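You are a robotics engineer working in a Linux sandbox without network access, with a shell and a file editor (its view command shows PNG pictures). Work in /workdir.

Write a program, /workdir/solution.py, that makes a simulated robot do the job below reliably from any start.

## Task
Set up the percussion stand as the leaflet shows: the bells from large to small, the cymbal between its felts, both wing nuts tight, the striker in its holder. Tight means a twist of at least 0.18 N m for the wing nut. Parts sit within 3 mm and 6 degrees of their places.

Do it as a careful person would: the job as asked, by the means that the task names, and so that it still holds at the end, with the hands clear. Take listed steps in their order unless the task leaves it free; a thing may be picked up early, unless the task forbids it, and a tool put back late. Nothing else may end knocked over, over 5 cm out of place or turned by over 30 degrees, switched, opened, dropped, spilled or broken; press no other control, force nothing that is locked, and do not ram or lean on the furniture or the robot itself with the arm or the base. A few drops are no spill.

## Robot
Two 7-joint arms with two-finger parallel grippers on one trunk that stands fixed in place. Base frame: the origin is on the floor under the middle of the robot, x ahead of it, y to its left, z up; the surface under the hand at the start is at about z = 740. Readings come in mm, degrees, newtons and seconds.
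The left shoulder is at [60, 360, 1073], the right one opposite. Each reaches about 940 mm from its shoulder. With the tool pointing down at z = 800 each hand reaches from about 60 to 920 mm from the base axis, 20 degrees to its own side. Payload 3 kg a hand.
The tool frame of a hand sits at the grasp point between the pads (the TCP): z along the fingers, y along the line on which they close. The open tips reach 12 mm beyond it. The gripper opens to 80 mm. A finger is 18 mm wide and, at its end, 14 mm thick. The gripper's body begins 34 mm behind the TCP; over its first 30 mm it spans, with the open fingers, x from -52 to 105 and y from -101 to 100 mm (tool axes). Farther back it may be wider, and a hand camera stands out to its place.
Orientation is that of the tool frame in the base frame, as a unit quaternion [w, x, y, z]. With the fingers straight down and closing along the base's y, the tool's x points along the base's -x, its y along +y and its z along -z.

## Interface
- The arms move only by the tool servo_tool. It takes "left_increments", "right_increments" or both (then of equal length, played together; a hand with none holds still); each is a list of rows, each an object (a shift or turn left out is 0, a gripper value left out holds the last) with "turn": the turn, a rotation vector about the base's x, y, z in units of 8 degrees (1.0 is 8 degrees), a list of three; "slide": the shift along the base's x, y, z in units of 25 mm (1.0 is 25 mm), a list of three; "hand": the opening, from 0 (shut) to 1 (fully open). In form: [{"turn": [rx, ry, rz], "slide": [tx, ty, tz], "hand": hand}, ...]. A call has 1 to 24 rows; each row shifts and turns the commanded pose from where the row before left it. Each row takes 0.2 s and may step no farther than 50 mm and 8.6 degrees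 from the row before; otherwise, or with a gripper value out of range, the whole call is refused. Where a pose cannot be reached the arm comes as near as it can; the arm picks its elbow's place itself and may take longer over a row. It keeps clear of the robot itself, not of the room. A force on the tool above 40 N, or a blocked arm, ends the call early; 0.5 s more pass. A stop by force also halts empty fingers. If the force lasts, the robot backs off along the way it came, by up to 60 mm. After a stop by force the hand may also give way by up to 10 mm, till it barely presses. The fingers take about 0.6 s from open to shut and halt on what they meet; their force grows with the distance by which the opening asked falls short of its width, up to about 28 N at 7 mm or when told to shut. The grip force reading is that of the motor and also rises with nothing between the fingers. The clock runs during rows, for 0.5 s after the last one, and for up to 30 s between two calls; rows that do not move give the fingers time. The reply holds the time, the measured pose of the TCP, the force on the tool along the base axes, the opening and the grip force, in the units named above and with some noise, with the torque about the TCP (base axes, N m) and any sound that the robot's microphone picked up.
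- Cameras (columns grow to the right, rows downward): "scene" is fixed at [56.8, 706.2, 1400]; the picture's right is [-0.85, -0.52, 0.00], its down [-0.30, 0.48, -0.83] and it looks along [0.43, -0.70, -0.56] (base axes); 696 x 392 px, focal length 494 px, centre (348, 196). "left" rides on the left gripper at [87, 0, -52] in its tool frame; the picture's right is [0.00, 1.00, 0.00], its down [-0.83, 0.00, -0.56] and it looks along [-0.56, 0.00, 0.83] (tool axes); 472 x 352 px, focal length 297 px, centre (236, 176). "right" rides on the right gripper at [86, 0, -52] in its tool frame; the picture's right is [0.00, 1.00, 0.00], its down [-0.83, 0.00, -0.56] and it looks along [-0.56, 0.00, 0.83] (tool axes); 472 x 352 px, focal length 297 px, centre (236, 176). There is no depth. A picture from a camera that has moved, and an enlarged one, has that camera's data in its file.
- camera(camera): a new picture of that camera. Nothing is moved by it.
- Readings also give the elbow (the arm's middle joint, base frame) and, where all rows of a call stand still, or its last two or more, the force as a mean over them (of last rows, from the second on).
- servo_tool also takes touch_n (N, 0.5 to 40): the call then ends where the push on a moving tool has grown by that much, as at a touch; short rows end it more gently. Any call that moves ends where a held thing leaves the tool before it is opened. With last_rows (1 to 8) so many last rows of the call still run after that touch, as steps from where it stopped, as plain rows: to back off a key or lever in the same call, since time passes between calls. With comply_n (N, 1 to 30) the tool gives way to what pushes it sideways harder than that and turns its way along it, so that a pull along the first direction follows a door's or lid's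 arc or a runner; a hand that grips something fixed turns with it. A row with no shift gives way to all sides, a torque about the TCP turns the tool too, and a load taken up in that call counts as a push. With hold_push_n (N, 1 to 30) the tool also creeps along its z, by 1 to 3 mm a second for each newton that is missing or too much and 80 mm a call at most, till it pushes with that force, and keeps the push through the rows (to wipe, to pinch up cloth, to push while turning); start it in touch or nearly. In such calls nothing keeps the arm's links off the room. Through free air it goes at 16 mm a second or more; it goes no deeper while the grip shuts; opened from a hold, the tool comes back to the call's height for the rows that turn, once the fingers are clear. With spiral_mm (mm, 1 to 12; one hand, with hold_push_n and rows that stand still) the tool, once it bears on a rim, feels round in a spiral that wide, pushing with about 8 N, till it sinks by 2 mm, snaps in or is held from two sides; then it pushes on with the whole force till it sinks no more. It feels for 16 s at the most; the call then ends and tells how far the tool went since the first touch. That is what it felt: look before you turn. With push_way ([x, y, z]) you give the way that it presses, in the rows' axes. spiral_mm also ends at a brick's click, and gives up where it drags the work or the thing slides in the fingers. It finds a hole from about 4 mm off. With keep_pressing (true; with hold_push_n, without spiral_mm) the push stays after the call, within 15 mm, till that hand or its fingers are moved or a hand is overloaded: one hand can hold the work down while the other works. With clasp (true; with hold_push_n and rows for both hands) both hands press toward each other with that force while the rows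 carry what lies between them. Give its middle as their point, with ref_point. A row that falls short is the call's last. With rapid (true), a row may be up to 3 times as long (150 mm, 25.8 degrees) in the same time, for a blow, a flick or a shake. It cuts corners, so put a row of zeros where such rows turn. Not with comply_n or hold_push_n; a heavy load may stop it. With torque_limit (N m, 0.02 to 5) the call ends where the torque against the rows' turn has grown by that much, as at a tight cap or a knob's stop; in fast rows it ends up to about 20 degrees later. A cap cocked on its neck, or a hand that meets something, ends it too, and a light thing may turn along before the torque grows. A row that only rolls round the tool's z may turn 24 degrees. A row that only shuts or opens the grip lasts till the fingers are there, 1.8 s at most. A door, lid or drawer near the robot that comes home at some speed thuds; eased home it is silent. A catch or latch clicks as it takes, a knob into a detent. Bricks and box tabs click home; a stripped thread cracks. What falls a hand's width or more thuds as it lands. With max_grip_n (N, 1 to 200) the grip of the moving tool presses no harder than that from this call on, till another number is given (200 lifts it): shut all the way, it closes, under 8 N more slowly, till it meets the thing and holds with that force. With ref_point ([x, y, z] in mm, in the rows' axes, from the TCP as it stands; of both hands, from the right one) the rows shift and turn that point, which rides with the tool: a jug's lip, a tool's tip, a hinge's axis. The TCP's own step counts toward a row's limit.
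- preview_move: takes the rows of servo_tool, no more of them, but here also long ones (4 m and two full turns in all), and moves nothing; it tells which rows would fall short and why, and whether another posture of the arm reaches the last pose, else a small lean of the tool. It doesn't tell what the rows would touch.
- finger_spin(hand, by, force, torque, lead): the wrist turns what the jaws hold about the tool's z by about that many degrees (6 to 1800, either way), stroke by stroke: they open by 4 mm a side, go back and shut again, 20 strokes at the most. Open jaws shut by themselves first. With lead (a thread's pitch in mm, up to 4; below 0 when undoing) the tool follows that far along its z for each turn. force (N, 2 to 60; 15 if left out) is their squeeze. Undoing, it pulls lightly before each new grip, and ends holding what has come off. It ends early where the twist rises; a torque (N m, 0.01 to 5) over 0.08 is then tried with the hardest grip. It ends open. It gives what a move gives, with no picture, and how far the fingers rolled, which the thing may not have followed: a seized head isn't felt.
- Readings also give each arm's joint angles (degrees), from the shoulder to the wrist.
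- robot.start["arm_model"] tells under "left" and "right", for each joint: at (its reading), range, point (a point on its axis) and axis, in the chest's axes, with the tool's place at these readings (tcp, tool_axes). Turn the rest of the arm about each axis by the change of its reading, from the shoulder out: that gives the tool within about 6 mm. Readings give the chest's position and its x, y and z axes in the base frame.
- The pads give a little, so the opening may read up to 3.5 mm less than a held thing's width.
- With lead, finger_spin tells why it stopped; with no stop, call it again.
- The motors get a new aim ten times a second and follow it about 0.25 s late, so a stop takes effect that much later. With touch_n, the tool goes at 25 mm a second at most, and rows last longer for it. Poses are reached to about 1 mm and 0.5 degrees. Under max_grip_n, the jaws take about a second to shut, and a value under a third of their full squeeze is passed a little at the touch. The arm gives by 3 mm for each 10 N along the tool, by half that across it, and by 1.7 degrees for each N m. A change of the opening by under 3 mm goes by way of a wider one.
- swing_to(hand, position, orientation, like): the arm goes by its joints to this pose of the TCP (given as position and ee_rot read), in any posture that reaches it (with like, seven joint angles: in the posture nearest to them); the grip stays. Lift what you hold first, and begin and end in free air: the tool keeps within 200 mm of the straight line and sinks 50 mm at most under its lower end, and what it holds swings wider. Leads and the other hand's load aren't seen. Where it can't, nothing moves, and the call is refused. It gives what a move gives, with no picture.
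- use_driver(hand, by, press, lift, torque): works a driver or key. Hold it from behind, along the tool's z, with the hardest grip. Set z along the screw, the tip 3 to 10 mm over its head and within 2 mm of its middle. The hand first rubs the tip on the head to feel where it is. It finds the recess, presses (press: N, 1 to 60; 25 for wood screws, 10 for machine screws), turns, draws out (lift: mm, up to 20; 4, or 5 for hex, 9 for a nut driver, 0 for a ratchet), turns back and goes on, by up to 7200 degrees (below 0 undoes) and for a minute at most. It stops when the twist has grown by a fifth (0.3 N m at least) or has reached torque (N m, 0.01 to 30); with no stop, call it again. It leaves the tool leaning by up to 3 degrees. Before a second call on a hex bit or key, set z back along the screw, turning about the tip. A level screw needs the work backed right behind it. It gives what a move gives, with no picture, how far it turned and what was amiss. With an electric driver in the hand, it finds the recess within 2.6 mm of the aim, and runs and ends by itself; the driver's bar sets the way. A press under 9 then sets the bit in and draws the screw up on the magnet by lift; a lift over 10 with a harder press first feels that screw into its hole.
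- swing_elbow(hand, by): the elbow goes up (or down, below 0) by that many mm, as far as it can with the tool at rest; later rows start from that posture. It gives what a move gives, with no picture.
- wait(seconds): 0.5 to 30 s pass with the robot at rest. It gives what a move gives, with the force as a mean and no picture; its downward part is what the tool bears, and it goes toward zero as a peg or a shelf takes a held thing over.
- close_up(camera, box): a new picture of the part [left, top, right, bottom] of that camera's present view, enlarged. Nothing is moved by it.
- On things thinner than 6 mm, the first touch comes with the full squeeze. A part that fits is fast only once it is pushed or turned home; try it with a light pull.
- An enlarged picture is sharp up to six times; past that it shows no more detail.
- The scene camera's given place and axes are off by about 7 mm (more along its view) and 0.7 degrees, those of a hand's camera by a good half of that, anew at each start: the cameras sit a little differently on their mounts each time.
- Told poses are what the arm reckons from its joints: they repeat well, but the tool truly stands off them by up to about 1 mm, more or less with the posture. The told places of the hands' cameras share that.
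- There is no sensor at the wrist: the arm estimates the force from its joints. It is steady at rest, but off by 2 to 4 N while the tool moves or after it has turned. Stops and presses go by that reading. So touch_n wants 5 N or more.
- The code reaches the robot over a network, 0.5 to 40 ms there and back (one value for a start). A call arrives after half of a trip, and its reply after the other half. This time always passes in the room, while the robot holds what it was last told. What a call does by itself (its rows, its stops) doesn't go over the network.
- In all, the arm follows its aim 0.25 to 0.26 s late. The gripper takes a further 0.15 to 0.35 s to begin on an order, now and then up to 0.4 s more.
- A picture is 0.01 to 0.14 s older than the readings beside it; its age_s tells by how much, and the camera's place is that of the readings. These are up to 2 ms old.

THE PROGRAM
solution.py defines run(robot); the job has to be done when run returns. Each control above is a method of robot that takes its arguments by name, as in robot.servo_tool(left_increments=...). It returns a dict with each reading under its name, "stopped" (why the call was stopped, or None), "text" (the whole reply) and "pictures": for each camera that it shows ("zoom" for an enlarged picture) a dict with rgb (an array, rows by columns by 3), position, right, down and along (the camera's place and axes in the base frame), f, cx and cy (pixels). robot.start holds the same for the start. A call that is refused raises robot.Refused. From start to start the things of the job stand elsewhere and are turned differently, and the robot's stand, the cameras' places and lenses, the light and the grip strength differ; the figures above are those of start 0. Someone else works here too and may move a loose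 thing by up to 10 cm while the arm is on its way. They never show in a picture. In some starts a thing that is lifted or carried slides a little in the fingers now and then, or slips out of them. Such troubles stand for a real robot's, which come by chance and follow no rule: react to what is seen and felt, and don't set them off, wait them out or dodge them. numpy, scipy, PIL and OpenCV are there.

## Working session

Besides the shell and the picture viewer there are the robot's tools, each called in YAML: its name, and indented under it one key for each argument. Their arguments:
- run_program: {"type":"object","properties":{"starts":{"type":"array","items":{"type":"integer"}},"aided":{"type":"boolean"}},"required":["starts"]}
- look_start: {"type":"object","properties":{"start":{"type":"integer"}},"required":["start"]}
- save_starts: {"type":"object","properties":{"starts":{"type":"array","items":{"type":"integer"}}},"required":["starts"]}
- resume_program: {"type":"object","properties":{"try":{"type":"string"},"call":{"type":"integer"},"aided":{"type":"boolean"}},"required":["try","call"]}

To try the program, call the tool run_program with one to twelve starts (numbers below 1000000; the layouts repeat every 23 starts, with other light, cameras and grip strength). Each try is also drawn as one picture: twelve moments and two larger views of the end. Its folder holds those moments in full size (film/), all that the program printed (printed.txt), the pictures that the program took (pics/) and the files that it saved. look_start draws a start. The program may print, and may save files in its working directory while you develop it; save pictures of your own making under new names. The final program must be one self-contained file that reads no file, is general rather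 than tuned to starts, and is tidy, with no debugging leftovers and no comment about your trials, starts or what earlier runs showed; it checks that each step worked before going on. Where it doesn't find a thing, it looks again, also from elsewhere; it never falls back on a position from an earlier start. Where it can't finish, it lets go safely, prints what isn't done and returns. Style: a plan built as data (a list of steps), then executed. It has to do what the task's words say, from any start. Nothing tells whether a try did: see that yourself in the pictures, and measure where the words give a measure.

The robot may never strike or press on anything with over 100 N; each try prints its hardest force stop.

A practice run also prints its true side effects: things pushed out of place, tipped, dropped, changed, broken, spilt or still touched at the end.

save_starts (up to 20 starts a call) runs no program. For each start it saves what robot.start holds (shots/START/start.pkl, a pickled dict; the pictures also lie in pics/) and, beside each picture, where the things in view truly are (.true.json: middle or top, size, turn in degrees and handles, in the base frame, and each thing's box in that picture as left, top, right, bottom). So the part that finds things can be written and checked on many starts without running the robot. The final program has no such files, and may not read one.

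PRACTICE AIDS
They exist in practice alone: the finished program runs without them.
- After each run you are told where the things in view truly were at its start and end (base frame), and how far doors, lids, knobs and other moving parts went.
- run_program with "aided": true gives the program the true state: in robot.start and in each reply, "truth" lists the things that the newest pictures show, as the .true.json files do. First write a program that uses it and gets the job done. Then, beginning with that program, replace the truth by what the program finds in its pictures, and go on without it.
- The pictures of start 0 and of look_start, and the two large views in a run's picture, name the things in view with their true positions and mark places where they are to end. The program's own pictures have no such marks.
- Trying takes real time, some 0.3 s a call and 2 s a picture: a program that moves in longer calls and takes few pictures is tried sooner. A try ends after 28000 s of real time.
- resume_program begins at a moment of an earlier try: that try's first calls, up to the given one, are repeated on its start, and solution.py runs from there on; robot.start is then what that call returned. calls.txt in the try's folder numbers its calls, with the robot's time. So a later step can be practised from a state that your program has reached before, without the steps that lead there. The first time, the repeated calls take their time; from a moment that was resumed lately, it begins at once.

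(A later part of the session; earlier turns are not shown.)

```bash
cd /workdir; cat src/20_parts* src/50_scene* src/60_plan*
```

```text
# ---------------------------------------------------------------- the kit


def tube(radius, height, bore, creases=()):
    top = height / 2
    return Shape(rims=[(radius, top, 1), (radius, -top, -1)], holes=[(bore, top, 1), (bore, -top, -1)],
                 walls=[[(radius, -top), (radius, top)]], creases=creases)


def rounded(radius, top, corner):
    """The profile of a rounded upper edge."""
    a = np.linspace(0, np.pi / 2, 9)
    return list(zip(radius - corner * (1 - np.cos(a)), top - corner * (1 - np.sin(a))))


def cup(radius):
    return Shape(rims=[(radius, -9, -1)], holes=[(3.5, 9, 1), (radius - 2.5, -9, -1)],
                 walls=[[(radius, -9), *rounded(radius, 9, 9.7)]])


def wings():
    """The edges of a wing nut's two wings, which stand along its x."""
    corners = [(5.5, 6.5), (12, 15.2), (16.5, 14.8), (19.3, 13), (18, 1.3), (8.5, -2.2)]
    creases = []
    for (x0, z0), (x1, z1) in zip(corners, corners[1:]):
        for wing, side in itertools.product((1, -1), repeat=2):
            rim = unit(np.array([wing * (z0 - z1), 0, x1 - x0]))
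            ends = np.array([[wing * x0, 1.8 * side, z0], [wing * x1, 1.8 * side, z1]])
            creases.append((*ends, side * Y, rim))
    return creases


@dataclass(frozen=True, eq=False)
class Kind:
    """A sort of part. Its frame sits at half its height, with z along its bore."""

    name: str
    shape: Shape
    colour: str
    radius: float
    height: float
    grip_width: float
    grip_z: float  # where the TCP is in a grip from above
    rise: float  # what it adds to the height of a stack
    reversible: bool = False
    side_grips: tuple = (0, -4, 4, -8, 8)  # where along it the TCP may be when it lies on its side

    def unlikeness(self, axes, others):
        """How different such a part looks in two attitudes."""
        along, across = axes[:, 2] @ others[:, 2], axes[:, 0] @ others[:, 0]
        return 1 - (abs(along) if self.reversible else along) + (1 - abs(across) if self.shape.creases else 0)

    @property
    def mouth(self):
        """The height, in its own frame, at which it meets its peg and at which it rests."""
        return self.height / 2 - (self.rise or self.height)


SPACER = Kind("spacer", tube(8, 20, 3.5), "black", 8, 20, 16, 9, 20, True)
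BELLS = [Kind(f"{size} mm bell", cup(size / 2), "brass", size / 2, 18, size, 4.5, 2.5) for size in (58, 53, 48, 43, 38)]
NUT = Kind("wing nut", tube(8.5, 13, 3.3, wings()), "pale", 8.5, 13, 17, 9, 13, side_grips=(8,))
WASHER = Kind("seat washer", tube(18, 4, 3.5), "pale", 18, 4, 36, 7.5, 4, True)
SLEEVE = Kind("sleeve", tube(6, 25, 3.5), "pale", 6, 25, 12, 12, 0, True)
FELT = Kind("felt", tube(16, 12, 6.5), "red", 16, 12, 32, 8.5, 12, True)
CYMBAL = Kind("cymbal", Shape(rims=[(74.9, -9, 1), (21.4, 11.1, 1), (21.8, -3.3, 0)], holes=[(6.5, 12, 1)],
                              walls=[[(21.8, -3.3), (21.6, 11)]]), "brass", 75, 24, 43.5, 11.5, 2)
STRIKER = Kind("striker", Shape(rims=[(6.4, 19.2, -1)], walls=[[(2.7, -62), (2.7, 10)], [(6.4, 19.2), (6.4, 64)],
                                                               rounded(6.4, 67.5, 3)]), "brass", 6.5, 135, 13, 50, 0,
               side_grips=(45, 57, 35, 0, -15, -30, -45))
STRIKER_TIP = Shape(rims=[(2.7, 0, -1)], walls=[[(2.7, 0), (2.7, 14)]])
STRIKER_LEAN = 1
HOLDER_PLAY = 0.8
SHAFT_WIDTH = 5.4
WING_SPAN = 38.5
PROP_HEIGHT = 4
THREAD_LENGTH = 17.5
THREAD_PITCH = 1
TIGHT = 0.18  # N m

HOLDER = tube(9, 30, 3.4)
ROD_END = Shape(rims=[(1.9, 0, 1)], walls=[[(3, -10), (3, -1.8), (1.9, 0)]])
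SLEEVE_END = Shape(rims=[(6, 0, 1)], walls=[[(6, -10), (6, 0)]])
HOLDER_END = Shape(rims=[(9, 0, 1), (9, -30, 0)], holes=[(3.4, 0, 1)], walls=[[(9, -30), (9, 0)]])
LONG_ROD = Shape(rims=[(2, 0, 1), (3, -17.5, 0)], walls=[[(3, -125), (3, -60)], [(3, -60), (3, -1.5)]])
POST = Shape(rims=[(2, 21.3, 1), (3, 3.8, 0), (7.9, -21.5, 1)], walls=[[(3, -20), (3, 19.8)], [(8, -45), (8, -22)]])

# Places in the stand's frame: its origin is on the board under the middle of its plate, the holder is toward y.
HOLDER_AT, POST_AT = np.array([0, 112, 30]), np.array([0, -70, 81.4])


@dataclass(frozen=True, eq=False)
class Peg:
    """A place on the stand that takes parts: its upper end, and the height on which the first part rests."""

    name: str
    top: tuple
    floor: float
    end: Shape


BELL_ROD = Peg("bell rod", (0, 55, 140), 15, ROD_END)
CYMBAL_ROD = Peg("cymbal rod", (0, -70, 102.7), 60, ROD_END)
STRIKER_HOLDER = Peg("holder", (0, 112, 45), 15, HOLDER_END)


@dataclass(frozen=True, eq=False)
class Step:
    action: str
    kind: Kind
    peg: Peg
    over_sleeve: bool = False

    def __str__(self):
        return f"{self.kind.name} on the {self.peg.name}"


PLAN = [
    *(Step("slide_down", kind, BELL_ROD) for bell in BELLS for kind in (SPACER, bell)),
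    Step("screw_down", NUT, BELL_ROD),
    Step("slide_down", WASHER, CYMBAL_ROD),
    Step("slide_down", SLEEVE, CYMBAL_ROD),
    *(Step("slide_down", kind, CYMBAL_ROD, over_sleeve=True) for kind in (FELT, CYMBAL, FELT)),
    Step("screw_down", NUT, CYMBAL_ROD),
    Step("stick_in", STRIKER, STRIKER_HOLDER),
]

# ---------------------------------------------------------------- room to move


def box_skin(low, high, pace):
    """Points on the faces of a box."""
    grid = np.stack(np.meshgrid(*(np.linspace(a, b, int((b - a) / pace) + 2) for a, b in zip(low, high))), -1)
    return grid[((grid == low) | (grid == high)).any(-1)]


FINGER = np.vstack([box_skin((-9, 0, -10), (9, 14, 12), 4), box_skin((-10, 9, -18), (10, 23, -6), 5),
                    box_skin((-10, 14, -34), (10, 26, -18), 5)])
HAND_BODY = np.vstack([
    box_skin((-19, -100, -60), (19, 100, -34), 6), box_skin((-26, -101, -105), (26, 100, -60), 9),
    box_skin((-52, -18, -80), (-28, 18, -40), 6), box_skin((-44, -44, -200), (44, 44, -105), 12),
    box_skin((-30, -100, -145), (30, 100, -105), 14),
    Pose((91, 0, -64), turn(Y * -34)).at(box_skin((-15, -15, -14), (15, 15, 14), 6)),
    Pose((55, 0, -82), turn(Y * -22)).at(box_skin((-30, -7, -6), (30, 7, 6), 6))])
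WRIST = np.vstack([box_skin((-45, -50, -260), (35, 50, -155), 14), box_skin((35, -125, -260), (140, 125, -155), 14)])
RELEASE_PLAY = 10


def hand_points(opening):
    finger = FINGER + Y * opening / 2
    return np.vstack([finger, finger * [1, -1, 1], HAND_BODY])


def beyond(*excess):
    """Signed distance to a body, from how far the points lie beyond each of its bounds."""
    return np.sqrt(sum(np.maximum(one, 0) ** 2 for one in excess)) + np.minimum(np.max(excess, axis=0), 0)


def from_box(points, low, high):
    return beyond(*(np.maximum(start - x, x - end) for x, start, end in zip(points.T, low, high)))


def from_drum(points, radius, low, high):
    x, y, z = points.T
    return beyond(np.sqrt(x * x + y * y) - radius, np.maximum(low - z, z - high))


@dataclass(eq=False)
class Part:
    """A part with its pose: in the base frame, or in the tool frame while it is held."""

    kind: Kind
    pose: Pose
    support: float = 1

    @property
    def lies(self):
        return abs(self.pose.axis[2]) < 0.7

    @property
    def width(self):
        """Of a held part: its width between the fingers."""
        if self.kind is STRIKER and self.pose.inverse().p[2] < 12:
            return SHAFT_WIDTH
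        return WING_SPAN if self.kind is NUT and abs(self.pose.R[1, 0]) > 0.8 else self.kind.grip_width

    @property
    def slant(self):
        """Of a held part: the tool's pitch at which it is upright."""
        return np.degrees(np.arctan2(self.pose.axis[0], -self.pose.axis[2]))

    def righted(self):
        """Of a held part without a top of its own: the same, with the end nearer to the wrist as its top."""
        if self.kind.reversible and self.pose.axis[2] > 0:
            return Part(self.kind, Pose(self.pose.p, self.pose.R @ turn(X * 180)))
        return self

    def distance(self, points):
        local, top = self.pose.local(points), self.kind.height / 2
        if self.kind is CYMBAL:
            return np.minimum(from_drum(local, 22, -top, top), from_drum(local, 75, -top, -4))
        body = from_drum(local, self.kind.radius, -top, top)
        return np.minimum(body, from_box(local, (-19.5, -2, -2), (19.5, 2, 15.5))) if self.kind is NUT else body

    def skin(self):
        a = np.linspace(0, 2 * np.pi, int(self.kind.radius) + 4)
        levels = np.linspace(-0.5, 0.5, int(self.kind.height / 12) + 2) * self.kind.height
        return self.pose.at(np.vstack([self.kind.radius * np.c_[np.cos(a), np.sin(a), 0 * a] + Z * z for z in levels]))


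class Scene:
    """What stands where. The fixed things are boxes in the stand's frame, with a little to spare."""

    TABLE = (-250, -2000, -100), (450, 700, -8)
    BOARD = (-226, -331, -20), (306, 291, 0)
    PLATE = (-48, -133, -10), (48, 133, 15)
    BIN = (-210, 315, -10), (28, 520, 62)
    SHIRTS = (-170, 340, -10), (300, 520, 75)
    CLOTH = (-10, -600, -10), (290, -375, 85)
    LEAFLET = (0, -290, 0), (200, 130, 305)
    LEAFLET_AT = Pose((104, 0, 0), turn(Y * 30))

    def __init__(self, stand):
        self.stand = stand
        self.loose = []
        self.mounted = {}
        self.props = []  # what the washer and the striker stand on, as (foot, radius, height)

    def ground(self, place):
        """The height of what a loose thing would rest on there."""
        local = self.stand.local(place)[:2]
        tops = [high[2] for low, high in (self.BOARD, self.PLATE) if ((local > low[:2]) & (local < high[:2])).all()]
        return self.stand.p[2] + max(tops, default=self.TABLE[1][2])

    def above_ground(self, points):
        local = self.stand.local(points)
        return min(from_box(local, *box).min() for box in (self.TABLE, self.BOARD, self.PLATE))

    def from_fixtures(self, points):
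        local = self.stand.local(points)
        gaps = [from_box(local, *box) for box in (self.BIN, self.SHIRTS, self.CLOTH)]
        gaps.append(from_box(self.LEAFLET_AT.local(local), *self.LEAFLET))
        gaps += [from_drum(local - top, radius, -200, 0) for top, radius in
                 ((BELL_ROD.top, 3), (CYMBAL_ROD.top, 3), (STRIKER_HOLDER.top, 9), (POST_AT - Z * 21.4, 8))]
        return min(gap.min() for gap in gaps)

    def clearance(self, points, apart_from=None):
        """The least distance from the points to anything but the ground, up to 40 mm."""
        gaps = [40, self.from_fixtures(points)]
        gaps += [from_drum(points - foot, radius, 0, height).min() for foot, radius, height in self.props]
        low, high = points.min(0), points.max(0)
        for part in (*self.loose, *self.mounted.values()):
            if part is not apart_from and from_box(part.pose.p, low, high) < part.kind.shape.reach + 40:
                gaps.append(part.distance(points).min())
        return min(gaps)

    def spares_wrist(self, hand, tool):
        """Whether the wrist of a hand that leans far over keeps clear of everything."""
        points = hand.wrist(tool)
        return angle(tool.axis, -Z) < 18 or min(self.clearance(points), self.above_ground(points)) > 7

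    def explains(self, place, eye):
        """Whether the line of sight through the place meets something known, or misses the table."""
        sight = place + np.outer(np.arange(-20, 160, 4), (eye - place) / (eye - place)[2])
        if self.above_ground(sight) > 3 or self.from_fixtures(sight) < 1:
            return True
        known = [part for part in (*self.loose, *self.mounted.values()) if part.support > SURE]
        return any(part.distance(sight).min() < 3 for part in known)

    def seat(self, step):
        """Where the step's part belongs."""
        below = sum(other.kind.rise for other in PLAN[:PLAN.index(step)] if other.peg is step.peg)
        return Pose(self.stand.at([*step.peg.top[:2], step.peg.floor + below - step.kind.mouth]))

    def entry(self, step):
        """Where the middle of the step's part is as it meets its peg."""
        return self.stand.at(step.peg.top) - Z * step.kind.mouth

    def mount(self, step):
        self.mounted[step] = Part(step.kind, self.seat(step))

    def guide(self, step):
        """The end that the step's part has to meet: its shape and its pose."""
        if step.over_sleeve:
            sleeve = next(other for other in PLAN if other.kind is SLEEVE)
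            return SLEEVE_END, self.seat(sleeve).shifted(Z * SLEEVE.height / 2)
        return step.peg.end, Pose(self.stand.at(step.peg.top))

    def wanted(self, kind):
        """How many parts of that kind are still to be mounted."""
        return sum(step.kind is kind and step not in self.mounted for step in PLAN)

    def of_kind(self, kind):
        """The loose parts of that kind, first the sure ones that the growing stack would get in the way of."""
        peg = self.stand.at([step.peg.top for step in PLAN if step.kind is kind][-1])
        return sorted((part for part in self.loose if part.kind is kind),
                      key=lambda part: (part.support < SURE, flat(part.pose.p - peg)))

    def add(self, part):
        """Takes note of a loose part, unless better sightings claim its place or its kind."""
        sightings, self.loose = sorted([*self.loose, part], key=lambda other: -other.support), []
        for one in sightings:
            apart = all(min(other.distance(one.pose.p), one.distance(other.pose.p)) > 2
                        for other in (*self.loose, *self.mounted.values()))
            if apart and len(self.of_kind(one.kind)) < self.wanted(one.kind):
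                self.loose.append(one)

    def note_props(self):
        for part in self.loose:
            foot = part.pose.at(-Z * (part.kind.height / 2 + PROP_HEIGHT))
            sizes = {WASHER: [(12, PROP_HEIGHT)], STRIKER: [(15, PROP_HEIGHT), (8, 33)]}.get(part.kind, [])
            self.props += [(foot, *size) for size in sizes]


def rests(kind):
    """The ways in which a part can lie, as (axes, height of its middle)."""
    if kind is NUT:
        lying = [turn(Z * yaw) @ turn(X * 90) @ turn(Z * roll) for yaw in range(0, 360, 10) for roll in (-19, 0, 19)]
        return [(turn(Z * yaw), kind.height / 2) for yaw in range(0, 180, 8)] + [(axes, kind.radius) for axes in lying]
    if kind is STRIKER:
        lying = [turn(Z * yaw) @ turn(Y * 90) for yaw in range(0, 360, 3)]
        return [(np.eye(3), kind.height / 2 + PROP_HEIGHT)] + [(axes, kind.radius) for axes in lying]
    ways = [(np.eye(3), kind.height / 2)]
    if kind is WASHER:
        ways.append((np.eye(3), kind.height / 2 + PROP_HEIGHT))
    if kind in (SPACER, SLEEVE, FELT):
        ways += [(turn(Z * yaw) @ turn(Y * 90), kind.radius) for yaw in range(0, 180, 8)]
    return ways

# ---------------------------------------------------------------- choosing grips


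@dataclass
class Grip:
    hand: Hand
    part: Part
    tool: Pose
    play: float  # how much wider than the part the fingers come down

    @property
    def held(self):
        """The part as it will sit in the tool frame."""
        return Part(self.part.kind, self.tool.inverse() @ self.part.pose).righted()

    @property
    def opening(self):
        return self.held.width + self.play


def lean_cost(degrees):
    return abs(degrees) / 2.5 + degrees ** 2 / 200


def awkwardness(hand, tool):
    """A cost for a tool pose: low with the fingers down and the arm at ease."""
    span, roll = hand.stretch(tool)
    yaw = wrap(heading(tool.R[:, 1]) - 90 - heading(tool.p - hand.shoulder) / 2)
    strain = max(0, span - 670, 290 - span) / 6 + max(0, abs(roll) - 130)
    return lean_cost(angle(tool.axis, -Z)) + abs(yaw) / 15 + strain


def crampedness(clearance):
    return 60 / min(clearance, 20) - 3


def cheapest_first(options, examine):
    """Yields the options, given as (cost, option), that pass; `examine` gives (further cost, result) or None."""
    passed = []
    for cost, option in [*sorted(options, key=lambda entry: entry[0]), (np.inf, None)]:
        passed.sort(key=lambda entry: entry[0])
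        while passed and passed[0][0] <= cost:
            yield passed.pop(0)[1]
        outcome = option is not None and examine(option)
        if outcome:
            passed.append((cost + outcome[0], outcome[1]))


def approaches(part):
    """The tool poses in which the fingers would close on the part."""
    kind, pose = part.kind, part.pose
    if part.lies:
        turns = [tool_axes(heading(pose.axis) + yaw, pitch) for yaw in (0, 180) for pitch in range(-55, 46, 5)]
        return [Pose(pose.at(Z * along) + Z * max(0, 1.5 - kind.radius - (FINGER @ axes[2]).min()), axes)
                for along in kind.side_grips for axes in turns]
    lean = turn_onto(Z, pose.axis * np.sign(pose.axis[2]))
    yaws = range(-180, 180, 5)
    if kind is NUT:
        yaws = heading(pose.R[:, 0]) + np.add.outer((0, 180), (0, -22, 22, -42, 42, 75, 90, 105)).ravel()
    return [Pose(pose.p + lean @ Z * kind.grip_z, lean @ tool_axes(yaw, pitch))
            for yaw in yaws for pitch in (0, -6, -10, -13, -16, -20, -28, 20, 35)]


def grips(scene, hands, part, surcharge=lambda grip: lean_cost(grip.held.slant)):
    """Yields the ways in which a hand can take hold of the part as it lies, best first."""

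    def examine(grip):
        points = grip.tool.at(hand_points(grip.opening))
        lift = next((up for up in np.arange(0, 7, 0.5) if scene.above_ground(points + Z * up) > 0.9), None)
        if lift is None or scene.above_ground(grip.tool.at(HAND_BODY) + Z * lift) < 4:
            return None
        grip.tool = grip.tool.shifted(Z * lift)
        clearance = min(scene.clearance(points + Z * lift, apart_from=part),
                        part.distance(grip.tool.at(HAND_BODY)).min())
        extra = surcharge(grip) if clearance > 1.5 and scene.spares_wrist(grip.hand, grip.tool) else None
        return None if extra is None else (crampedness(clearance) + lift / 3 + extra, grip)

    def cost(grip):
        held = grip.held.pose
        across_wings = abs(held.R[1, 0]) if part.kind is NUT else 0
        off_centre = abs(held.inverse().p[2] - part.kind.height / 4) ** 0.5 if part.lies else 0
        other_hand = hands.index(grip.hand)
        return awkwardness(grip.hand, grip.tool) + 32 / grip.play + 12 * across_wings + 2 * off_centre + 3 * other_hand

    options = [Grip(hand, part, tool, play) for tool in approaches(part) for hand in hands for play in (16, 8)
               if hand.reaches(tool) and hand.reaches(Pose([*tool.p[:2], max(TABLE_Z + 160, tool.p[2] + 40)], tool.R))]
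    return cheapest_first([(cost(grip), grip) for grip in options], examine)


def holding_upright(held, place, yaw):
    """The tool pose that has the held part upright with its middle at that place."""
    axes = tool_axes(yaw, held.slant)
    axes = turn_onto(axes @ held.pose.axis, Z) @ axes
    return Pose(place - axes @ held.pose.p, axes)


def lowest_level(scene, held, step, yaw):
    """How far down its peg the hand can take the held part's middle."""
    seat, entry = scene.seat(step), scene.entry(step)
    points = holding_upright(held, entry, yaw).at(hand_points(held.width + RELEASE_PLAY))
    for down in np.arange(0, entry[2] - seat.p[2] + 3, 3):
        if min(scene.clearance(points - Z * down), scene.above_ground(points - Z * down)) < 1:
            return max(entry[2] - down + 5, seat.p[2])
    return seat.p[2]


def dockings(scene, hand, held, step):
    """Yields the yaws at which the hand can bring the held part onto its peg, best first."""
    entry = scene.entry(step)

    def examine(yaw):
        lowest = lowest_level(scene, held, step, yaw)
        if lowest > max(entry[2] - THREAD_LENGTH - 4, scene.seat(step).p[2] + 8):
            return None
        tool = holding_upright(held, np.r_[entry[:2], lowest], yaw)
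        if not scene.spares_wrist(hand, tool):
            return None
        return crampedness(max(1, scene.clearance(tool.at(HAND_BODY[flat(HAND_BODY) > 30])))), yaw

    tools = {yaw: holding_upright(held, entry, yaw) for yaw in range(-180, 180, 15)}
    return cheapest_first([(awkwardness(hand, tool), yaw) for yaw, tool in tools.items()
                           if all(hand.reaches(tool.shifted(Z * up)) for up in (-25, 60))], examine)


def direct_grips(scene, hands, part, step):
    """Yields the grips that take the part to its place in one go, best first."""
    costs = {}

    def surcharge(grip):
        hand, held = grip.hand, grip.held
        if part.kind is NUT and 0.45 < abs(held.pose.R[1, 0]) < 0.99:  # its wings would stand askew between the fingers
            return None
        key = hand.side, round(held.slant), *held.pose.p.round()
        if key not in costs:
            usable = abs(held.slant) < {NUT: 5, STRIKER: 58}.get(part.kind, 22)
            yaw = next(dockings(scene, hand, held, step), None) if usable else None
            costs[key] = None if yaw is None else awkwardness(hand, holding_upright(held, scene.entry(step), yaw))
        return costs[key]

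    return grips(scene, hands, part, surcharge)


def free_places(scene, hands, hand, held, axes):
    """Yields tool poses that set the held part down on the board with room all round, the tool leaning as in `axes`."""
    skin = (held.skin() - held.pose.p) @ axes.T
    front = Scene.BOARD[0][0] + flat(skin).max() + 12

    def examine(tool):
        points = tool.at(hand_points(held.width + RELEASE_PLAY))
        clearance = min(scene.clearance(points), scene.above_ground(tool.at(HAND_BODY)))
        tool = tool.shifted(Z * max(0, 0.5 - scene.above_ground(points)))
        return (crampedness(clearance), tool) if clearance > 4 and scene.spares_wrist(hand, tool) else None

    options = []
    for x, y in itertools.product(np.arange(front, -100, 20), range(-250, 250, 20)):
        place = scene.stand.at([x, y, -skin[:, 2].min()])
        room = scene.clearance(skin + place)
        stretch = max(awkwardness(either, Pose(place, tool_axes())) for either in hands)
        for turned in turn(np.outer(range(0, 360, 30), Z)) @ axes if room > 8 else ():
            tool = Pose(place + hand.bias - turned @ held.pose.p, turned)
            if hand.reaches(tool) and hand.reaches(tool.shifted(Z * 150)):
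                options.append((awkwardness(hand, tool) / 2 + stretch + 400 / room + (x - front) / 15, tool))
    return cheapest_first(options, examine)


def in_the_way(scene, hands, part):
    """A loose neighbour that can be taken away and without which a hand gets at the part, or else the nearest one."""
    near = sorted((other for other in scene.loose if other is not part and other.kind is not STRIKER
                   and other.distance(part.pose.p) < 70 and any(grips(scene, hands, other))),
                  key=lambda other: other.distance(part.pose.p))
    for other in near:
        without = copy.copy(scene)
        without.loose = [one for one in scene.loose if one is not other]
        if any(grips(without, hands, part)):
            return other
    return near[0] if near else None


def hemmed_in(scene, hands):
    """The loose parts to which the stand will leave no easy way by the time that they are needed."""
    later, unused, parts = Scene(scene.stand), list(scene.loose), []
    for step in PLAN:
        part = next((part for part in scene.of_kind(step.kind) if part in unused), None)
        if part:
            unused.remove(part)
            grip = next(grips(later, hands, part), None)
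            easy = grip and later.clearance(grip.tool.at(HAND_BODY)) > 4 and grip.held.width == part.kind.grip_width
            if not easy and later.mounted and flat(part.pose.p - scene.stand.p) < 200:
                parts.append(part)
        later.mount(step)
    return parts
```

```bash
cd /workdir; cat src/80_finder.py
```

```text
# ---------------------------------------------------------------- finding things

CALIBRATION_VIEWS = [  # yaw, pitch, and where in the picture the mark is to be
    (0, 15, (0, -0.1)), (-20, 30, (-0.5, -0.35)), (-60, 5, (0.5, -0.35)), (-75, 0, (-0.3, 0)), (-35, -12, (0, 0.2)),
    (0, -12, (0, -0.4)), (15, 28, (0.5, 0.1)), (45, 0, (-0.5, 0.1)), (35, 15, (0.3, -0.4)), (0, 0, (0, 0)),
    (25, -15, (0.4, 0)), (-10, -22, (-0.5, 0)), (-45, -18, (-0.4, -0.35)), (-20, -20, (0.5, -0.3))]
SEARCH_VIEWS = [(620, 180), (520, 330), (520, 0), (720, 330), (450, -150)]  # in the base frame
SURVEY_VIEWS = [  # x and y in the stand's frame, and yaw
    (-70, 130, 0), (-70, -180, 0), (-20, -60, 35), (-20, 60, -35), (20, 240, 20), (-100, -420, -20), (-170, -20, 0)]
UPRIGHT = (0.05, 0.05, 0.05)
OFF_COLOUR = 0.6  # what a fit in the wrong colour is worth: the light may tint a part


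class Finder(Mover):
    """Finds the stand and the parts with the hands' cameras."""

    def spots(self, z):
        """Places in the hand's view where something small may be, the most striking first."""
        hand, found, places = self.hand, [], []
        for corner in itertools.product((0, 0.45), (0, 0.3)):
            found += busy_spots(hand.enlarged([*corner * hand.lens.size, *np.add(corner, 0.55) * hand.lens.size]), z)
        for _, place in sorted(found, key=lambda spot: -spot[0]):
            if all(flat(place - other) > 12 for other in places) and not hand.hides(place):
                places.append(place)
        return places

    def find_stand(self):
        """Finds the holder with the two rods in line with it; gives the stand's rough pose."""
        hand, z = self.left, TABLE_Z + 38
        for x, y in SEARCH_VIEWS:
            if not self.overlook([hand], np.array([x, y, z])):
                continue
            whole = hand.picture()
            swept = [sweep(whole, HOLDER, Pose(place), 15) for place in self.spots(z)]
            for _, guess in sorted(swept, key=lambda entry: -entry[0])[:12]:
                seen, holder = match(hand.look_at(HOLDER, guess, 15), HOLDER, [guess], 12, (9, 9, 20, 0.5, 0.5, 0.1))
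                if seen < SURE:
                    continue
                turns = turn(np.outer(np.arange(0, 360, 0.5), Z))
                stand = max((Pose(holder.p - axes @ HOLDER_AT, axes) for axes in turns),
                            key=lambda stand: support(whole, POST, Pose(stand.at(POST_AT)))
                            + support(whole, LONG_ROD, Pose(stand.at(BELL_ROD.top))))
                post = Pose(stand.at(POST_AT))
                also, _ = match(hand.look_at(POST, post, 15), POST, [post], 12, (9, 9, 9, 0.5, 0.5, 0.1))
                note("stand", seen, also, holder.p)
                if also > SEEN and seen + also > 2.2 * SURE:
                    return stand
        raise Trouble("the stand is not to be seen")

    def calibrate(self, hand, shape, place):
        """Finds how the camera sits on the hand from views of one mark; gives the mark's place."""
        self.use(hand)
        pictures = []
        for yaw, pitch, (right, down) in CALIBRATION_VIEWS:
            axes = tool_axes((yaw + 10) * hand.sign + heading(place - hand.shoulder), pitch)
            tool = self.viewpoint(hand, place, 140, axes, (right * hand.sign, down))
            if tool and len(pictures) < 10:
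                self.travel(tool)
                hand.rest()
                pictures.append(hand.look_at(shape, Pose(place), 16))
        for within in (22, 4, 2, 2):
            fits = [(picture, *match(picture, shape, [Pose(place)], within, (20, 20, 20, *UPRIGHT)))
                    for picture in pictures]
            good = [(picture, pose) for picture, seen, pose in fits if seen > SEEN]
            if len(good) < 5:
                raise Trouble("too few views show the stand")
            hand.mount, place, gaps = fit_mount(*zip(*good))
            note("mount", hand.side, hand.mount, place, gaps, np.array([fit[1] for fit in fits]))
            for picture in pictures:
                picture.remount(hand.mount)
        if np.median(gaps) > 0.8:
            raise Trouble("the views of the stand disagree")
        return place

    def locate_stand(self):
        """Measures the stand's pose as the left hand sees it, and calibrates both cameras on the stand."""
        self.scene = None
        rough = self.find_stand()
        self.scene = Scene(rough)
        both = self.left.close_up(rough.at([HOLDER_AT, POST_AT]), 35)
        holder = self.calibrate(self.left, HOLDER, rough.at(HOLDER_AT))
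        both.remount(self.left.mount)
        marks = (HOLDER, holder), (POST, holder + rough.R @ (POST_AT - HOLDER_AT))
        ends = [match(both, shape, [Pose(at)], 6, (9, 9, 0.1, *UPRIGHT), level=True)[1].p for shape, at in marks]
        axes = turn(Z * (heading(ends[0] - ends[1]) - 90))
        self.scene = Scene(Pose(holder - axes @ HOLDER_AT, axes))
        post = self.scene.stand.at(POST_AT)
        self.right.bias = self.calibrate(self.right, POST, post) - post
        note("stand at", self.scene.stand.p, heading(axes[:, 0]), self.right.bias, ends[0] - holder, ends[1] - post)
        if np.linalg.norm(self.right.bias) > 7:
            raise Trouble("the hands disagree on where the stand is")

    def fit_resting(self, picture, kind, place, ways, within):
        """The part as it best fits the picture, resting in one of those ways near the place."""
        ground = self.scene.ground(place) + self.hand.bias[2]
        poses = [onto_level(picture, Pose(place, axes), ground + height) for axes, height in ways]
        tilt = 3 if kind is STRIKER else 0.1
        freedom = 9, 9, 1, tilt, tilt, 9
        seen, pose = match(picture, kind.shape, poses, within, freedom, level=True)
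        step_up = self.scene.ground(pose.p - self.hand.bias) - self.scene.ground(place)
        if seen > GLIMPSED and step_up:
            pose = refine([picture], kind.shape, onto_level(picture, pose, pose.p[2] + step_up), freedom)
            seen = support(picture, kind.shape, pose)
        return Part(kind, pose, seen)

    def identify(self, whole, place):
        """The part that best fits what lies at a spot."""
        near, fits = self.hand.close_up(place, 42), []
        for kind in dict.fromkeys(step.kind for step in PLAN if step not in self.scene.mounted):
            picture = near if kind.shape.reach < 40 else whole
            if picture is near or not self.all_found([kind]):
                fits.append(self.fit_resting(picture, kind, place, rests(kind), 8 + kind.shape.reach))
                if fits[-1].support > GLIMPSED and not colour_fits(picture, kind, fits[-1].pose):
                    fits[-1].support *= OFF_COLOUR
        note("spot", place.round(), [(part.kind.name, round(part.support, 2)) for part in fits if part.support > 0.35])
        return max(fits, key=lambda part: part.support)

    def all_found(self, kinds):
        scene = self.scene
        return all(sum(part.support > SURE for part in scene.of_kind(kind)) == scene.wanted(kind) for kind in kinds)

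    def survey(self, kinds):
        """Looks over the table, from one side after another, till the parts of those kinds are found."""
        scene, views = self.scene, list(SURVEY_VIEWS)
        if scene.stand.local(self.hand.pose.p)[1] < -25:
            views[:2] = views[1::-1]
        for x, y, yaw in views:
            target = scene.stand.at([x, y, 0])
            nearer_first = sorted(self.hands, key=lambda hand: -hand.sign * y)
            if self.all_found(kinds) or not self.overlook(nearer_first, target, yaw):
                continue
            whole = self.hand.picture()
            for place in self.spots(target[2] + 10):
                if not self.all_found(kinds) and flat(place - target) < 300 and not scene.explains(place, whole.eye):
                    part = self.identify(whole, place)
                    if part.support > SEEN:
                        scene.add(part)
            for part in [part for part in scene.loose if part.kind in kinds and part.support < SURE]:
                with contextlib.suppress(Trouble):
                    self.look_closely(part.pose.p, yaw)
                    self.recheck(part, 14)
        note("survey", [(part.kind.name, round(part.support, 2), part.pose.p.round().tolist(), round(angle(part.pose.axis, Z))) for part in scene.loose if part.kind in kinds])

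    def recheck(self, part, within):
        """Measures the loose part again from where the hand is; gives how far it is from where it was thought to be."""
        kind, before = part.kind, part.pose
        picture = self.hand.look_at(kind.shape, before, within)
        ways = sorted(rests(kind), key=lambda way: kind.unlikeness(way[0], before.R))
        ways = [way for way in ways if kind.unlikeness(way[0], ways[0][0]) < 0.05]
        now = self.fit_resting(picture, kind, before.p, ways, within)
        if now.support < PLAIN:  # it may lean on something
            for start in (now.pose, before):
                pose = refine([picture], kind.shape, start, (9, 9, 9, 20, 20, 20), windows=(3, 2, 1.5, 0.9, 0.5, 0.3))
                seen = support(picture, kind.shape, pose)
                if seen > max(now.support, SURE) + 0.14 and -3 < pose.p[2] - now.pose.p[2] < 28:
                    now = Part(kind, pose, seen)
        note("recheck", kind.name, now.support, now.pose.p, now.pose.p - before.p, now.pose.axis)
        if now.support < (SEEN if kind in (NUT, STRIKER, CYMBAL) else SURE):
            partly_hidden = kind in (STRIKER, CYMBAL) and part.support > SURE and now.support > GLIMPSED
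            if partly_hidden and flat(now.pose.p - before.p) < 4:
                return np.zeros(3)
            self.scene.loose.remove(part)
            raise Trouble(f"the {kind.name} is no longer where it was")
        part.pose, part.support = now.pose, max(part.support, now.support)
        return now.pose.p - before.p

    def sight_guide(self, step):
        """Measures the end that the step's part has to meet, and brings the hand's bias up to date by it."""
        hand = self.hand
        shape, pose = self.scene.guide(step)
        pose = pose.shifted(hand.bias)
        picture = hand.look_at(shape, pose, 6)
        steep = unit(picture.eye - pose.p)[2] > 0.4
        freedom = (1, 1, 0.1, *UPRIGHT) if steep else (0.2, 1, 0.7, *UPRIGHT)
        seen, found = match(picture, shape, [pose], 4, freedom, turn(Z * heading(pose.p - picture.eye)), steep)
        note("guide", step, seen, found.p, found.p - pose.p)
        if seen < (SEEN if flat(found.p - pose.p) > 2.5 else GLIMPSED):
            raise Trouble(f"the {step.peg.name} is not where it was")
        hand.bias = hand.bias + (found.p - pose.p) * [1, 1, 0]

    def sight_on_peg(self, step):
        """The best fit of the step's part on its peg, as the hand sees it now."""
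        kind, bias = step.kind, self.hand.bias
        seat, entry = self.scene.seat(step).p + bias, self.scene.entry(step) + bias
        picture = self.hand.close_up([seat, entry], kind.shape.reach + 4)
        turns = [axes for axes, _ in rests(kind)[:None if kind is NUT else 1] if axes[2, 2] > 0.9]
        poses = [Pose(seat + Z * up, axes) for up in (0, *np.arange(-6, entry[2] - seat[2] + 1)) for axes in turns]
        starts = [max(some, key=lambda pose: support(picture, kind.shape, pose))
                  for some in (poses[:len(turns)], poses)]
        play = 6 if kind is STRIKER else 2
        fits = [match(picture, kind.shape, [start], play, (play / 3, play / 3, 2, 2, 2, 9)) for start in starts]
        seen, pose = max(fits, key=lambda fit: fit[0])
        sight = (pose.p - picture.eye) / flat(pose.p - picture.eye)
        pose = pose.shifted(sight * (sight[:2] @ (seat - pose.at(Z * kind.mouth))[:2]))
        aside = flat(pose.at(Z * kind.mouth) - seat)
        note("inspect", step, seen, pose.p - seat, aside, angle(pose.axis, Z))
        return Part(kind, pose, seen if aside < 4.5 else 0)

    def find_on_peg(self, step, least=GLIMPSED):
        """The step's part where it sits on its peg, or None. Low views from the front tell its height."""
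        needed = 2 if step.kind is STRIKER else 1  # from one side, the striker might stand before its holder
        sightings = []
        for yaw in (0, -45, 35):
            if self.look(self.hands, self.scene.seat(step).p, 170, [(yaw, -14), (yaw, -7), (yaw, 0)], slant=(0, 0.1)):
                sightings.append(self.sight_on_peg(step))
            if sum(part.support > SEEN for part in sightings) >= needed:
                break
        if sum(part.support > least for part in sightings) < needed:
            return None
        return max(sightings, key=lambda part: part.support)
```

```bash
cd /workdir; cat src/90_job.py
```

```text
# ---------------------------------------------------------------- the job

ATTEMPTS = 6
PRESS = 2.8  # how far beyond a touch the arm is aimed for a light press
MOST_STROKES = 45
STOP_TORQUES = 0.7, 0.7, 0.8, 0.9, 1.0, 1.1  # N m, stall after stall; above the reading's error while the arm turns
TORQUE_DOUBT = 0.24  # N m; allowance for the reading's error at rest


class Job(Finder):
    """Carries out the steps of the plan."""

    grip = None  # the last grip taken

    # ---- taking and holding

    def holds(self):
        return self.held is not None and self.hand.opening > min(7, self.held.width - 4.5)

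    def holds_squarely(self):
        return -4 < self.hand.opening - self.held.width < 2.5

    def level(self):
        """The height of the held part's middle."""
        return self.hand.pose.at(self.held.pose.p)[2]

    def choose(self, options):
        """The first of the grips to which its arm gets, with that hand put to work; or None."""
        for grip in itertools.islice(options, 30):
            self.use(grip.hand)
            if self.can_travel(grip.tool):
                return grip
        return None

    def close_on(self, grip):
        """Comes down from just above the grip and shuts the fingers."""
        hand, name = self.hand, grip.part.kind.name
        note("take", name, hand.side, grip.tool.p, hand.yaw(grip.tool), angle(grip.tool.axis, -Z), grip.opening)
        self.arrive(hand.aim, 1.2)
        if not any(hand.move(grip.tool, step=5, touch_n=8) for _ in range(2)) and hand.pose.p[2] > grip.tool.p[2] + 2:
            raise Trouble(f"the hand met something beside the {name}")
        hand.set_opening(0)
        pose = hand.pose.inverse() @ grip.part.pose
        self.grip, self.held = grip, Part(grip.part.kind, pose.shifted(-Y * pose.p[1])).righted()
        if not self.holds_squarely():
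            self.held = None
            hand.set_opening(grip.opening)
            raise Trouble(f"the fingers missed the {name}")

    def pick_up(self, part, options):
        """Looks at the part, grips it in the best of the ways that `options` yields, and lifts it."""
        grip = self.choose(options(part))
        if grip:
            self.look_closely(part.pose.p, self.hand.yaw(grip.tool), grip.opening)
            self.recheck(part, 14)
        for _ in range(3):
            grip = self.choose(options(part))
            if grip is None:
                break
            self.travel(grip.tool.shifted(Z * 45), grip.opening)
            in_view = (self.hand.pose @ self.hand.camera).p[2] > part.pose.p[2] + 40
            shift = self.recheck(part, 6) if in_view else np.zeros(3)
            grip.tool = grip.tool.shifted(shift * [1, 1, 0])
            if np.linalg.norm(shift) < 2.5:
                break
        self.scene.loose.remove(part)
        if grip is None:
            raise Trouble(f"no hand gets at the {part.kind.name}")
        self.close_on(grip)
        self.glide(self.hand.aim.shifted(40 * (part.pose.axis if part.pose.axis[2] > 0.99 else Z)), step=10)
        self.measure_held()

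    def sight_held(self):
        """The best fit of the held part, as (support, pose)."""
        hand, kind, tool = self.hand, self.held.kind, self.hand.pose
        picture = hand.look_at(kind.shape, tool @ self.held.pose, 7)
        side_on = abs(self.held.slant) > 25  # then the camera cannot tell how it leans
        pace = 0 if side_on else min(8, 150 / kind.shape.reach)
        poses = [tool @ Pose(0 * X, turn(Y * pace * count)) @ self.held.pose for count in range(-4, 5)]
        spin = 4 if kind is NUT or abs(self.held.slant) > 15 else 0.1
        freedom = (1, 3, 1, 1, 0.2, 1) if side_on else (6, 3, 6, 1, 8, spin)
        seen, pose = match(picture, kind.shape, poses, 2.5 if side_on else (2.5, 9), freedom, tool.R)
        if side_on and seen < GLIMPSED:
            return GLIMPSED, poses[0]
        if kind is CYMBAL or kind in BELLS:
            mouth = hand.close_up(pose.at(Z * kind.mouth), 22 if kind is CYMBAL else 8)
            pose = refine([picture, mouth], kind.shape, pose, freedom, tool.R, (0.8, 0.4, 0.3))
        return seen, pose

    def sight_tip(self):
        """The held striker, swung about the grip till its tip fits the picture, as (support, pose)."""
        hand = self.hand
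        pose = hand.pose @ self.held.pose
        pivot, tip = pose.at([Z * pose.local(hand.pose.p)[2], Z * STRIKER.mouth])
        if pose.axis[2] < 0.9 or not -25 < self.held.slant < 10:  # the camera has no telling view of the tip
            return GLIMPSED, pose
        picture = hand.close_up(tip, 16)
        seen, end = match(picture, STRIKER_TIP, [Pose(tip, pose.R)], (4, 12), (3, 3, 0.1, *UPRIGHT), level=True)
        note("tip", seen, end.p - tip)
        if seen < SEEN:
            return self.sight_held()
        return seen, Pose(pivot, turn_onto(tip - pivot, end.p - pivot)) @ pose.shifted(-pivot)

    def measure_held(self):
        """Measures how the part sits between the fingers."""
        kind, tool = self.held.kind, self.hand.pose
        if not self.holds():
            raise Trouble(f"the {kind.name} has left the fingers")
        seen, pose = self.sight_tip() if kind is STRIKER else self.sight_held()
        note("held", kind.name, seen, (tool.inverse() @ pose).p, (tool.inverse() @ pose).p - self.held.pose.p, np.degrees((tool.inverse() @ pose).axis[:2]), self.hand.opening)
        if seen < GLIMPSED or not self.holds_squarely():
            raise Trouble(f"the {kind.name} sits askew in the fingers")
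        self.held = Part(kind, tool.inverse() @ pose).righted()

    def let_go(self):
        self.hand.set_opening(max(self.held.width, self.hand.opening) + RELEASE_PLAY)
        self.held = None

    def set_down(self):
        """Puts the held part on a free place of the board: upright if it can, else as it lay."""
        hand, held = self.hand, self.held
        attitudes = [holding_upright(held, Z, 0).R] if abs(held.slant) < 75 and held.kind is not STRIKER else []
        for axes in (*attitudes, self.grip.tool.R):
            places = itertools.islice(free_places(self.scene, self.hands, hand, held, axes), 30)
            tool = next(filter(self.can_travel, places), None)
            if tool:
                note("set down", held.kind.name, tool.at(held.pose.p), angle(tool.axis, -Z), (tool @ held.pose).axis)
                self.travel(tool.shifted(Z * 20))
                self.push_down(tool.at(held.pose.p)[2])
                part = Part(held.kind, hand.pose @ held.pose)
                self.let_go()
                self.scene.loose.append(part)
                return
        raise Trouble(f"there is no room to set the {held.kind.name} down")

    def move_aside(self, part):
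        if part in self.scene.loose:
            self.pick_up(part, lambda part: grips(self.scene, self.hands, part))
            self.set_down()

    def fetch(self, step):
        """Takes up a part for the step, by way of a better place if no hand can bring it straight to its peg."""

        def options(part):
            return direct_grips(self.scene, self.hands, part, step)

        if len(self.scene.of_kind(step.kind)) < self.scene.wanted(step.kind):
            self.survey([step.kind])
        for _ in range(5):
            parts = self.scene.of_kind(step.kind)
            if not parts:
                raise Trouble(f"no {step.kind.name} is to be seen")
            part = next((part for part in parts if any(grips(self.scene, self.hands, part))), None)
            if part and self.choose(options(part)):
                if step.kind is CYMBAL or part.lies:  # once it is held, the camera has no good view of its peg
                    self.look_closely(self.scene.guide(step)[1].p, 0)
                    self.sight_guide(step)
                return self.pick_up(part, options)
            self.move_aside(part or in_the_way(self.scene, self.hands, parts[0]) or parts[0])
        raise Trouble(f"no grip brings the {step.kind.name} to its place")

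    # ---- mounting

    def line_up(self, step):
        """Brings the held part's mouth just over the end that it has to meet."""
        hand, kind = self.hand, step.kind
        poised = self.scene.stand.at(step.peg.top) + hand.bias + Z * (14 + 1.2 * min(kind.radius, 30) + kind.height / 2)
        yaw = next((yaw for yaw in dockings(self.scene, hand, self.held, step)
                    if self.can_travel(holding_upright(self.held, poised, yaw))), None)
        if yaw is None:
            raise Trouble(f"the {kind.name} cannot be brought to its place as it is held")
        out_of_sight_line = turn(Z * yaw) @ X * 0.55 * max(self.held.slant - 10, 0)
        self.travel(holding_upright(self.held, poised + out_of_sight_line, yaw))
        hand.rest()
        if kind is not CYMBAL and abs(self.held.slant) < 25:
            self.sight_guide(step)
        self.measure_held()
        top = self.scene.guide(step)[1].p + hand.bias
        self.glide(holding_upright(self.held, np.r_[top[:2], poised[2] - 5], yaw),
                   holding_upright(self.held, top + Z * (7 - kind.mouth), yaw), step=8)
        hand.settle(self.held.pose.at(Z * kind.mouth), top + Z * 2.5)

    def push_down(self, height):
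        """Lowers the held part's middle to that height, or till it meets something; gives the mm that are left."""
        left = self.level() - height
        while left > 1:
            whole_way = self.hand.move(self.hand.aim.shifted(-Z * left), step=3, touch_n=7)
            if not self.holds():
                raise Trouble(f"the {self.held.kind.name} has left the fingers")
            before, left = left, self.level() - height
            note("push", (self.hand.pose @ self.held.pose).p, left, self.hand.reading("ft_force"))
            if whole_way or before - left < 1:
                break
        return left

    def feel_in(self):
        """Dabs the part on what it has caught on, farther and farther round, till it sinks."""
        start, caught = self.hand.aim, self.level()
        for count in range(1, 32):
            spot = start.shifted(turn(Z * 137.5 * count) @ X * (0.3 + 0.45 * np.sqrt(count)) + Z)
            lifted = Pose([*self.hand.aim.p[:2], spot.p[2]], spot.R)
            self.glide(lifted, spot, spot, spot.shifted(-Z * (1 + PRESS)), step=2.5)
            note("feel", self.hand.pose.p - start.p, self.level() - caught, self.hand.reading("ft_force"))
            if self.level() < caught - 1.7:
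                return
        raise Trouble(f"the {self.held.kind.name} does not go on")

    def rub_in(self):
        """Rubs the part to and fro on what it has caught on; tells whether it sinks."""
        start, caught = self.hand.aim, self.level()
        pressing = start.shifted(-Z * PRESS)
        for count in range(8):
            self.glide(pressing.shifted(turn(Z * 160 * count) @ X * -2.5), step=0.8)
            note("rub", self.hand.pose.p - start.p, self.hand.reading("ft_force"))
            if self.level() < caught - PRESS / 2:
                self.glide(pressing, step=0.8)
                return True
        self.glide(start)
        return False

    def work_down(self, step, height):
        """Works the held part down its peg to that height. A bell may catch on the ledge where the thread ends."""
        for _ in range(5):
            if self.push_down(height) < 2.5:
                return
            on_ledge = step.kind in BELLS and self.level() < self.scene.entry(step)[2] - THREAD_LENGTH / 2
            if not (on_ledge and self.rub_in()):
                self.feel_in()
        raise Trouble(f"the {step.kind.name} jams")

    def release_level(self, step):
        return lowest_level(self.scene, self.held, step, self.hand.yaw(self.hand.aim)) + self.hand.bias[2] + 0.5

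    def slide_down(self, step):
        self.work_down(step, self.release_level(step))
        self.let_go()

    def lean_on_wall(self, step):
        """Rests the striker against the holder's wall, so that it does not topple across the hole when let go."""
        hand, tip = self.hand, self.held.pose.at(Z * STRIKER.mouth)
        axes = turn(Y * STRIKER_LEAN) @ hand.aim.R
        self.glide(Pose(hand.aim.at(tip) - axes @ tip, axes), step=1)
        middle = self.scene.seat(step).p + hand.bias
        hand.settle(tip, np.r_[middle[:2], hand.pose.at(tip)[2]] + X * (HOLDER_PLAY + 0.5))

    def stick_in(self, step):
        """Lowers the striker into its holder. A touch on the rim tells how far it sticks out, for a better aim."""
        hand = self.hand
        for _ in range(3):
            self.push_down(self.release_level(step) + 3)
            depth = (self.scene.entry(step) + hand.bias)[2] - self.level()
            if depth > 12:
                self.lean_on_wall(step)
                break
            self.held.pose = self.held.pose.shifted(depth * Z @ hand.pose.R)
            self.line_up(step)
        self.slide_down(step)

    def screw_down(self, step):
        """Runs the held nut down by half turns, with a new hold for each, till it is tight."""
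        hand = self.hand
        top, seat = self.scene.guide(step)[1].p + hand.bias, self.scene.seat(step).p + hand.bias
        self.work_down(step, top[2] - 1.5)
        nut, level, self.held = self.held, self.level(), None
        last = hand.middle_yaw(top) - 90
        yaw = last + 45 - wrap(heading((hand.aim @ nut.pose).R[:, 0]) - hand.yaw(hand.aim) + 45, 180)
        stalls = 0
        for _ in range(MOST_STROKES):
            level = max(level - THREAD_PITCH * (hand.yaw(hand.aim) - yaw) / 360, seat[2])
            ran_free = hand.move(holding_upright(nut, np.r_[top[:2], level - 1], yaw),
                                 torque_limit=STOP_TORQUES[min(stalls, len(STOP_TORQUES) - 1)])
            stalls, strain = (0, 0) if ran_free else (stalls + 1, hand.twist())
            hand.set_opening(WING_SPAN + 12)
            if ran_free:
                nut, yaw = Part(NUT, Pose(Z * NUT.grip_z, tool_axes())), last
                self.glide(holding_upright(nut, np.r_[top[:2], level], last + 180))
                self.arrive(hand.aim, 1.2)
            elif strain - hand.twist() > TIGHT + TORQUE_DOUBT:
                note("tight", strain - hand.reading("wrist_torque")[2], level - seat[2], _)
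                return
            hand.set_opening(0)
            if hand.opening < NUT.grip_width - 4:
                break
        hand.set_opening(WING_SPAN + 12)
        raise Trouble("the wing nut does not get tight")

    def mount(self, step, stuck):
        """Brings the held part onto its peg, or takes hold of the one that is stuck there, and takes it home."""
        if stuck:
            grip = self.choose(grips(self.scene, self.hands[:1], stuck))
            if grip is None:
                raise Trouble(f"no hand gets at the {step.kind.name}")
            self.travel(grip.tool.shifted(Z * 30), grip.opening)
            self.close_on(grip)
        else:
            self.line_up(step)
        getattr(self, step.action)(step)

    # ---- seeing it through

    def attempt(self, action, *arguments):
        """Tells whether the action worked; if not, frees the hand."""
        try:
            action(*arguments)
            return True
        except Exception as trouble:  # a refused call or a fit that breaks down is a setback too
            print(f"Setback: {trouble}.")
            note("SETBACK", trouble)
        self.hand.rest()
        if self.holds() and action != self.set_down:
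            self.attempt(self.set_down)
        if not self.holds():
            self.held = None
            self.hand.set_opening(max(self.hand.opening, 24))
        return False

    def persist(self, action, *arguments):
        if not any(self.attempt(action, *arguments) for _ in range(ATTEMPTS)):
            raise Trouble("it failed again and again")

    def prepare(self):
        self.persist(self.locate_stand)
        for _ in range(3):
            self.persist(self.survey, {step.kind for step in PLAN})
            self.scene.note_props()
            if all([self.attempt(self.move_aside, part) for part in hemmed_in(self.scene, self.hands)]):
                break

    def carry_out(self, step):
        found = None
        for _ in range(ATTEMPTS):
            if found is None:
                self.persist(self.fetch, step)
            worked = self.attempt(self.mount, step, found)
            found = self.find_on_peg(step) if worked else None
            if not found or found.support < SEEN:
                self.persist(self.survey, [step.kind])
                found = None if self.all_found([step.kind]) else found if worked else self.find_on_peg(step, SEEN)
            gap = found and abs((found.pose.p - self.hand.bias - self.scene.seat(step).p)[2])
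            home = found and gap < (7 if step.kind is STRIKER else 3)
            if home and (worked or step.kind is not NUT):
                return self.scene.mount(step)
        raise Trouble(f"the {step.kind.name} does not come to its place")

    def withdraw(self):
        for hand in self.hands:
            self.hand = hand
            self.attempt(self.park)


def run(robot):
    job = Job(robot)
    try:
        job.prepare()
        for step in PLAN:
            note("STEP", step)
            job.carry_out(step)
    except Exception as trouble:
        print(f"Stopped: {trouble}.")
    job.withdraw()
    undone = PLAN[len(job.scene.mounted) if job.scene else 0:]
    print("Not done: " + "; ".join(map(str, undone)) if undone else "The stand is set up.")
```

```bash
cd /workdir; ls runs/033_start11004; wc -l runs/033_start11004/calls.txt; ls runs/033_start11004/pics | tail -40; tail -60 runs/033_start11004/calls.txt | cut -c1-200; cat dev/vv.py
```

```text
calls.txt
film
film.png
pics
printed.txt
solution.py
597 runs/033_start11004/calls.txt
609_zoom.json
609_zoom.png
610_zoom.json
610_zoom.png
616_left.json
616_left.png
617_zoom.json
617_zoom.png
618_zoom.json
618_zoom.png
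619_zoom.json
619_zoom.png
620_zoom.json
620_zoom.png
621_zoom.json
621_zoom.png
626_left.json
626_left.png
627_zoom.json
627_zoom.png
628_zoom.json
628_zoom.png
629_zoom.json
629_zoom.png
630_zoom.json
630_zoom.png
631_zoom.json
631_zoom.png
636_left.json
636_left.png
637_zoom.json
637_zoom.png
638_zoom.json
638_zoom.png
639_zoom.json
639_zoom.png
640_zoom.json
640_zoom.png
641_zoom.json
641_zoom.png
538 705.4 s servo_tool
539 707.3 s servo_tool
540 708.4 s wait
541 708.4 s close_up
542 715.0 s wait
543 715.7 s servo_tool
544 717.8 s servo_tool
545 718.9 s wait
546 718.9 s camera
547 718.9 s close_up
548 719.0 s close_up
549 719.0 s close_up
550 719.1 s close_up
551 719.2 s close_up
552 725.5 s wait
553 726.2 s servo_tool
554 727.3 s servo_tool
555 728.3 s wait
556 728.3 s camera
557 728.4 s close_up
558 728.4 s close_up
559 728.5 s close_up
560 728.5 s close_up
561 728.6 s close_up
562 734.9 s wait
563 735.6 s servo_tool
564 736.7 s servo_tool
565 737.7 s wait
566 737.8 s camera
567 737.8 s close_up
568 737.9 s close_up
569 737.9 s close_up
570 738.0 s close_up
571 738.1 s close_up
572 744.3 s wait
573 745.0 s servo_tool
574 746.2 s servo_tool
575 747.2 s wait
576 747.2 s camera
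577 747.2 s close_up
578 747.3 s close_up
579 747.4 s close_up
580 747.5 s close_up
581 747.5 s close_up
582 757.9 s wait
583 758.6 s servo_tool
584 759.8 s servo_tool
585 760.8 s wait
586 760.8 s camera
587 760.8 s close_up
588 760.9 s close_up
589 761.0 s close_up
590 761.0 s close_up
591 761.1 s close_up
592 768.2 s wait
593 769.0 s servo_tool
594 772.1 s servo_tool
595 772.9 s swing_to
596 774.0 s servo_tool
597 774.8 s swing_to
from lib import *
ims=[]
for a in sys.argv[1:]:
    r,n=a.split('/'); run=glob.glob('/workdir/runs/'+r.replace('_','_start'))[0]
    f=max(f for f in glob.glob(run+'/[0-9]*.pkl') if int(f[-8:-4])<=int(n))
    ims.append(draw(load(f),[],r+' '+f[-8:-4]))
sheet(ims,cols=4,scale=.6)
```

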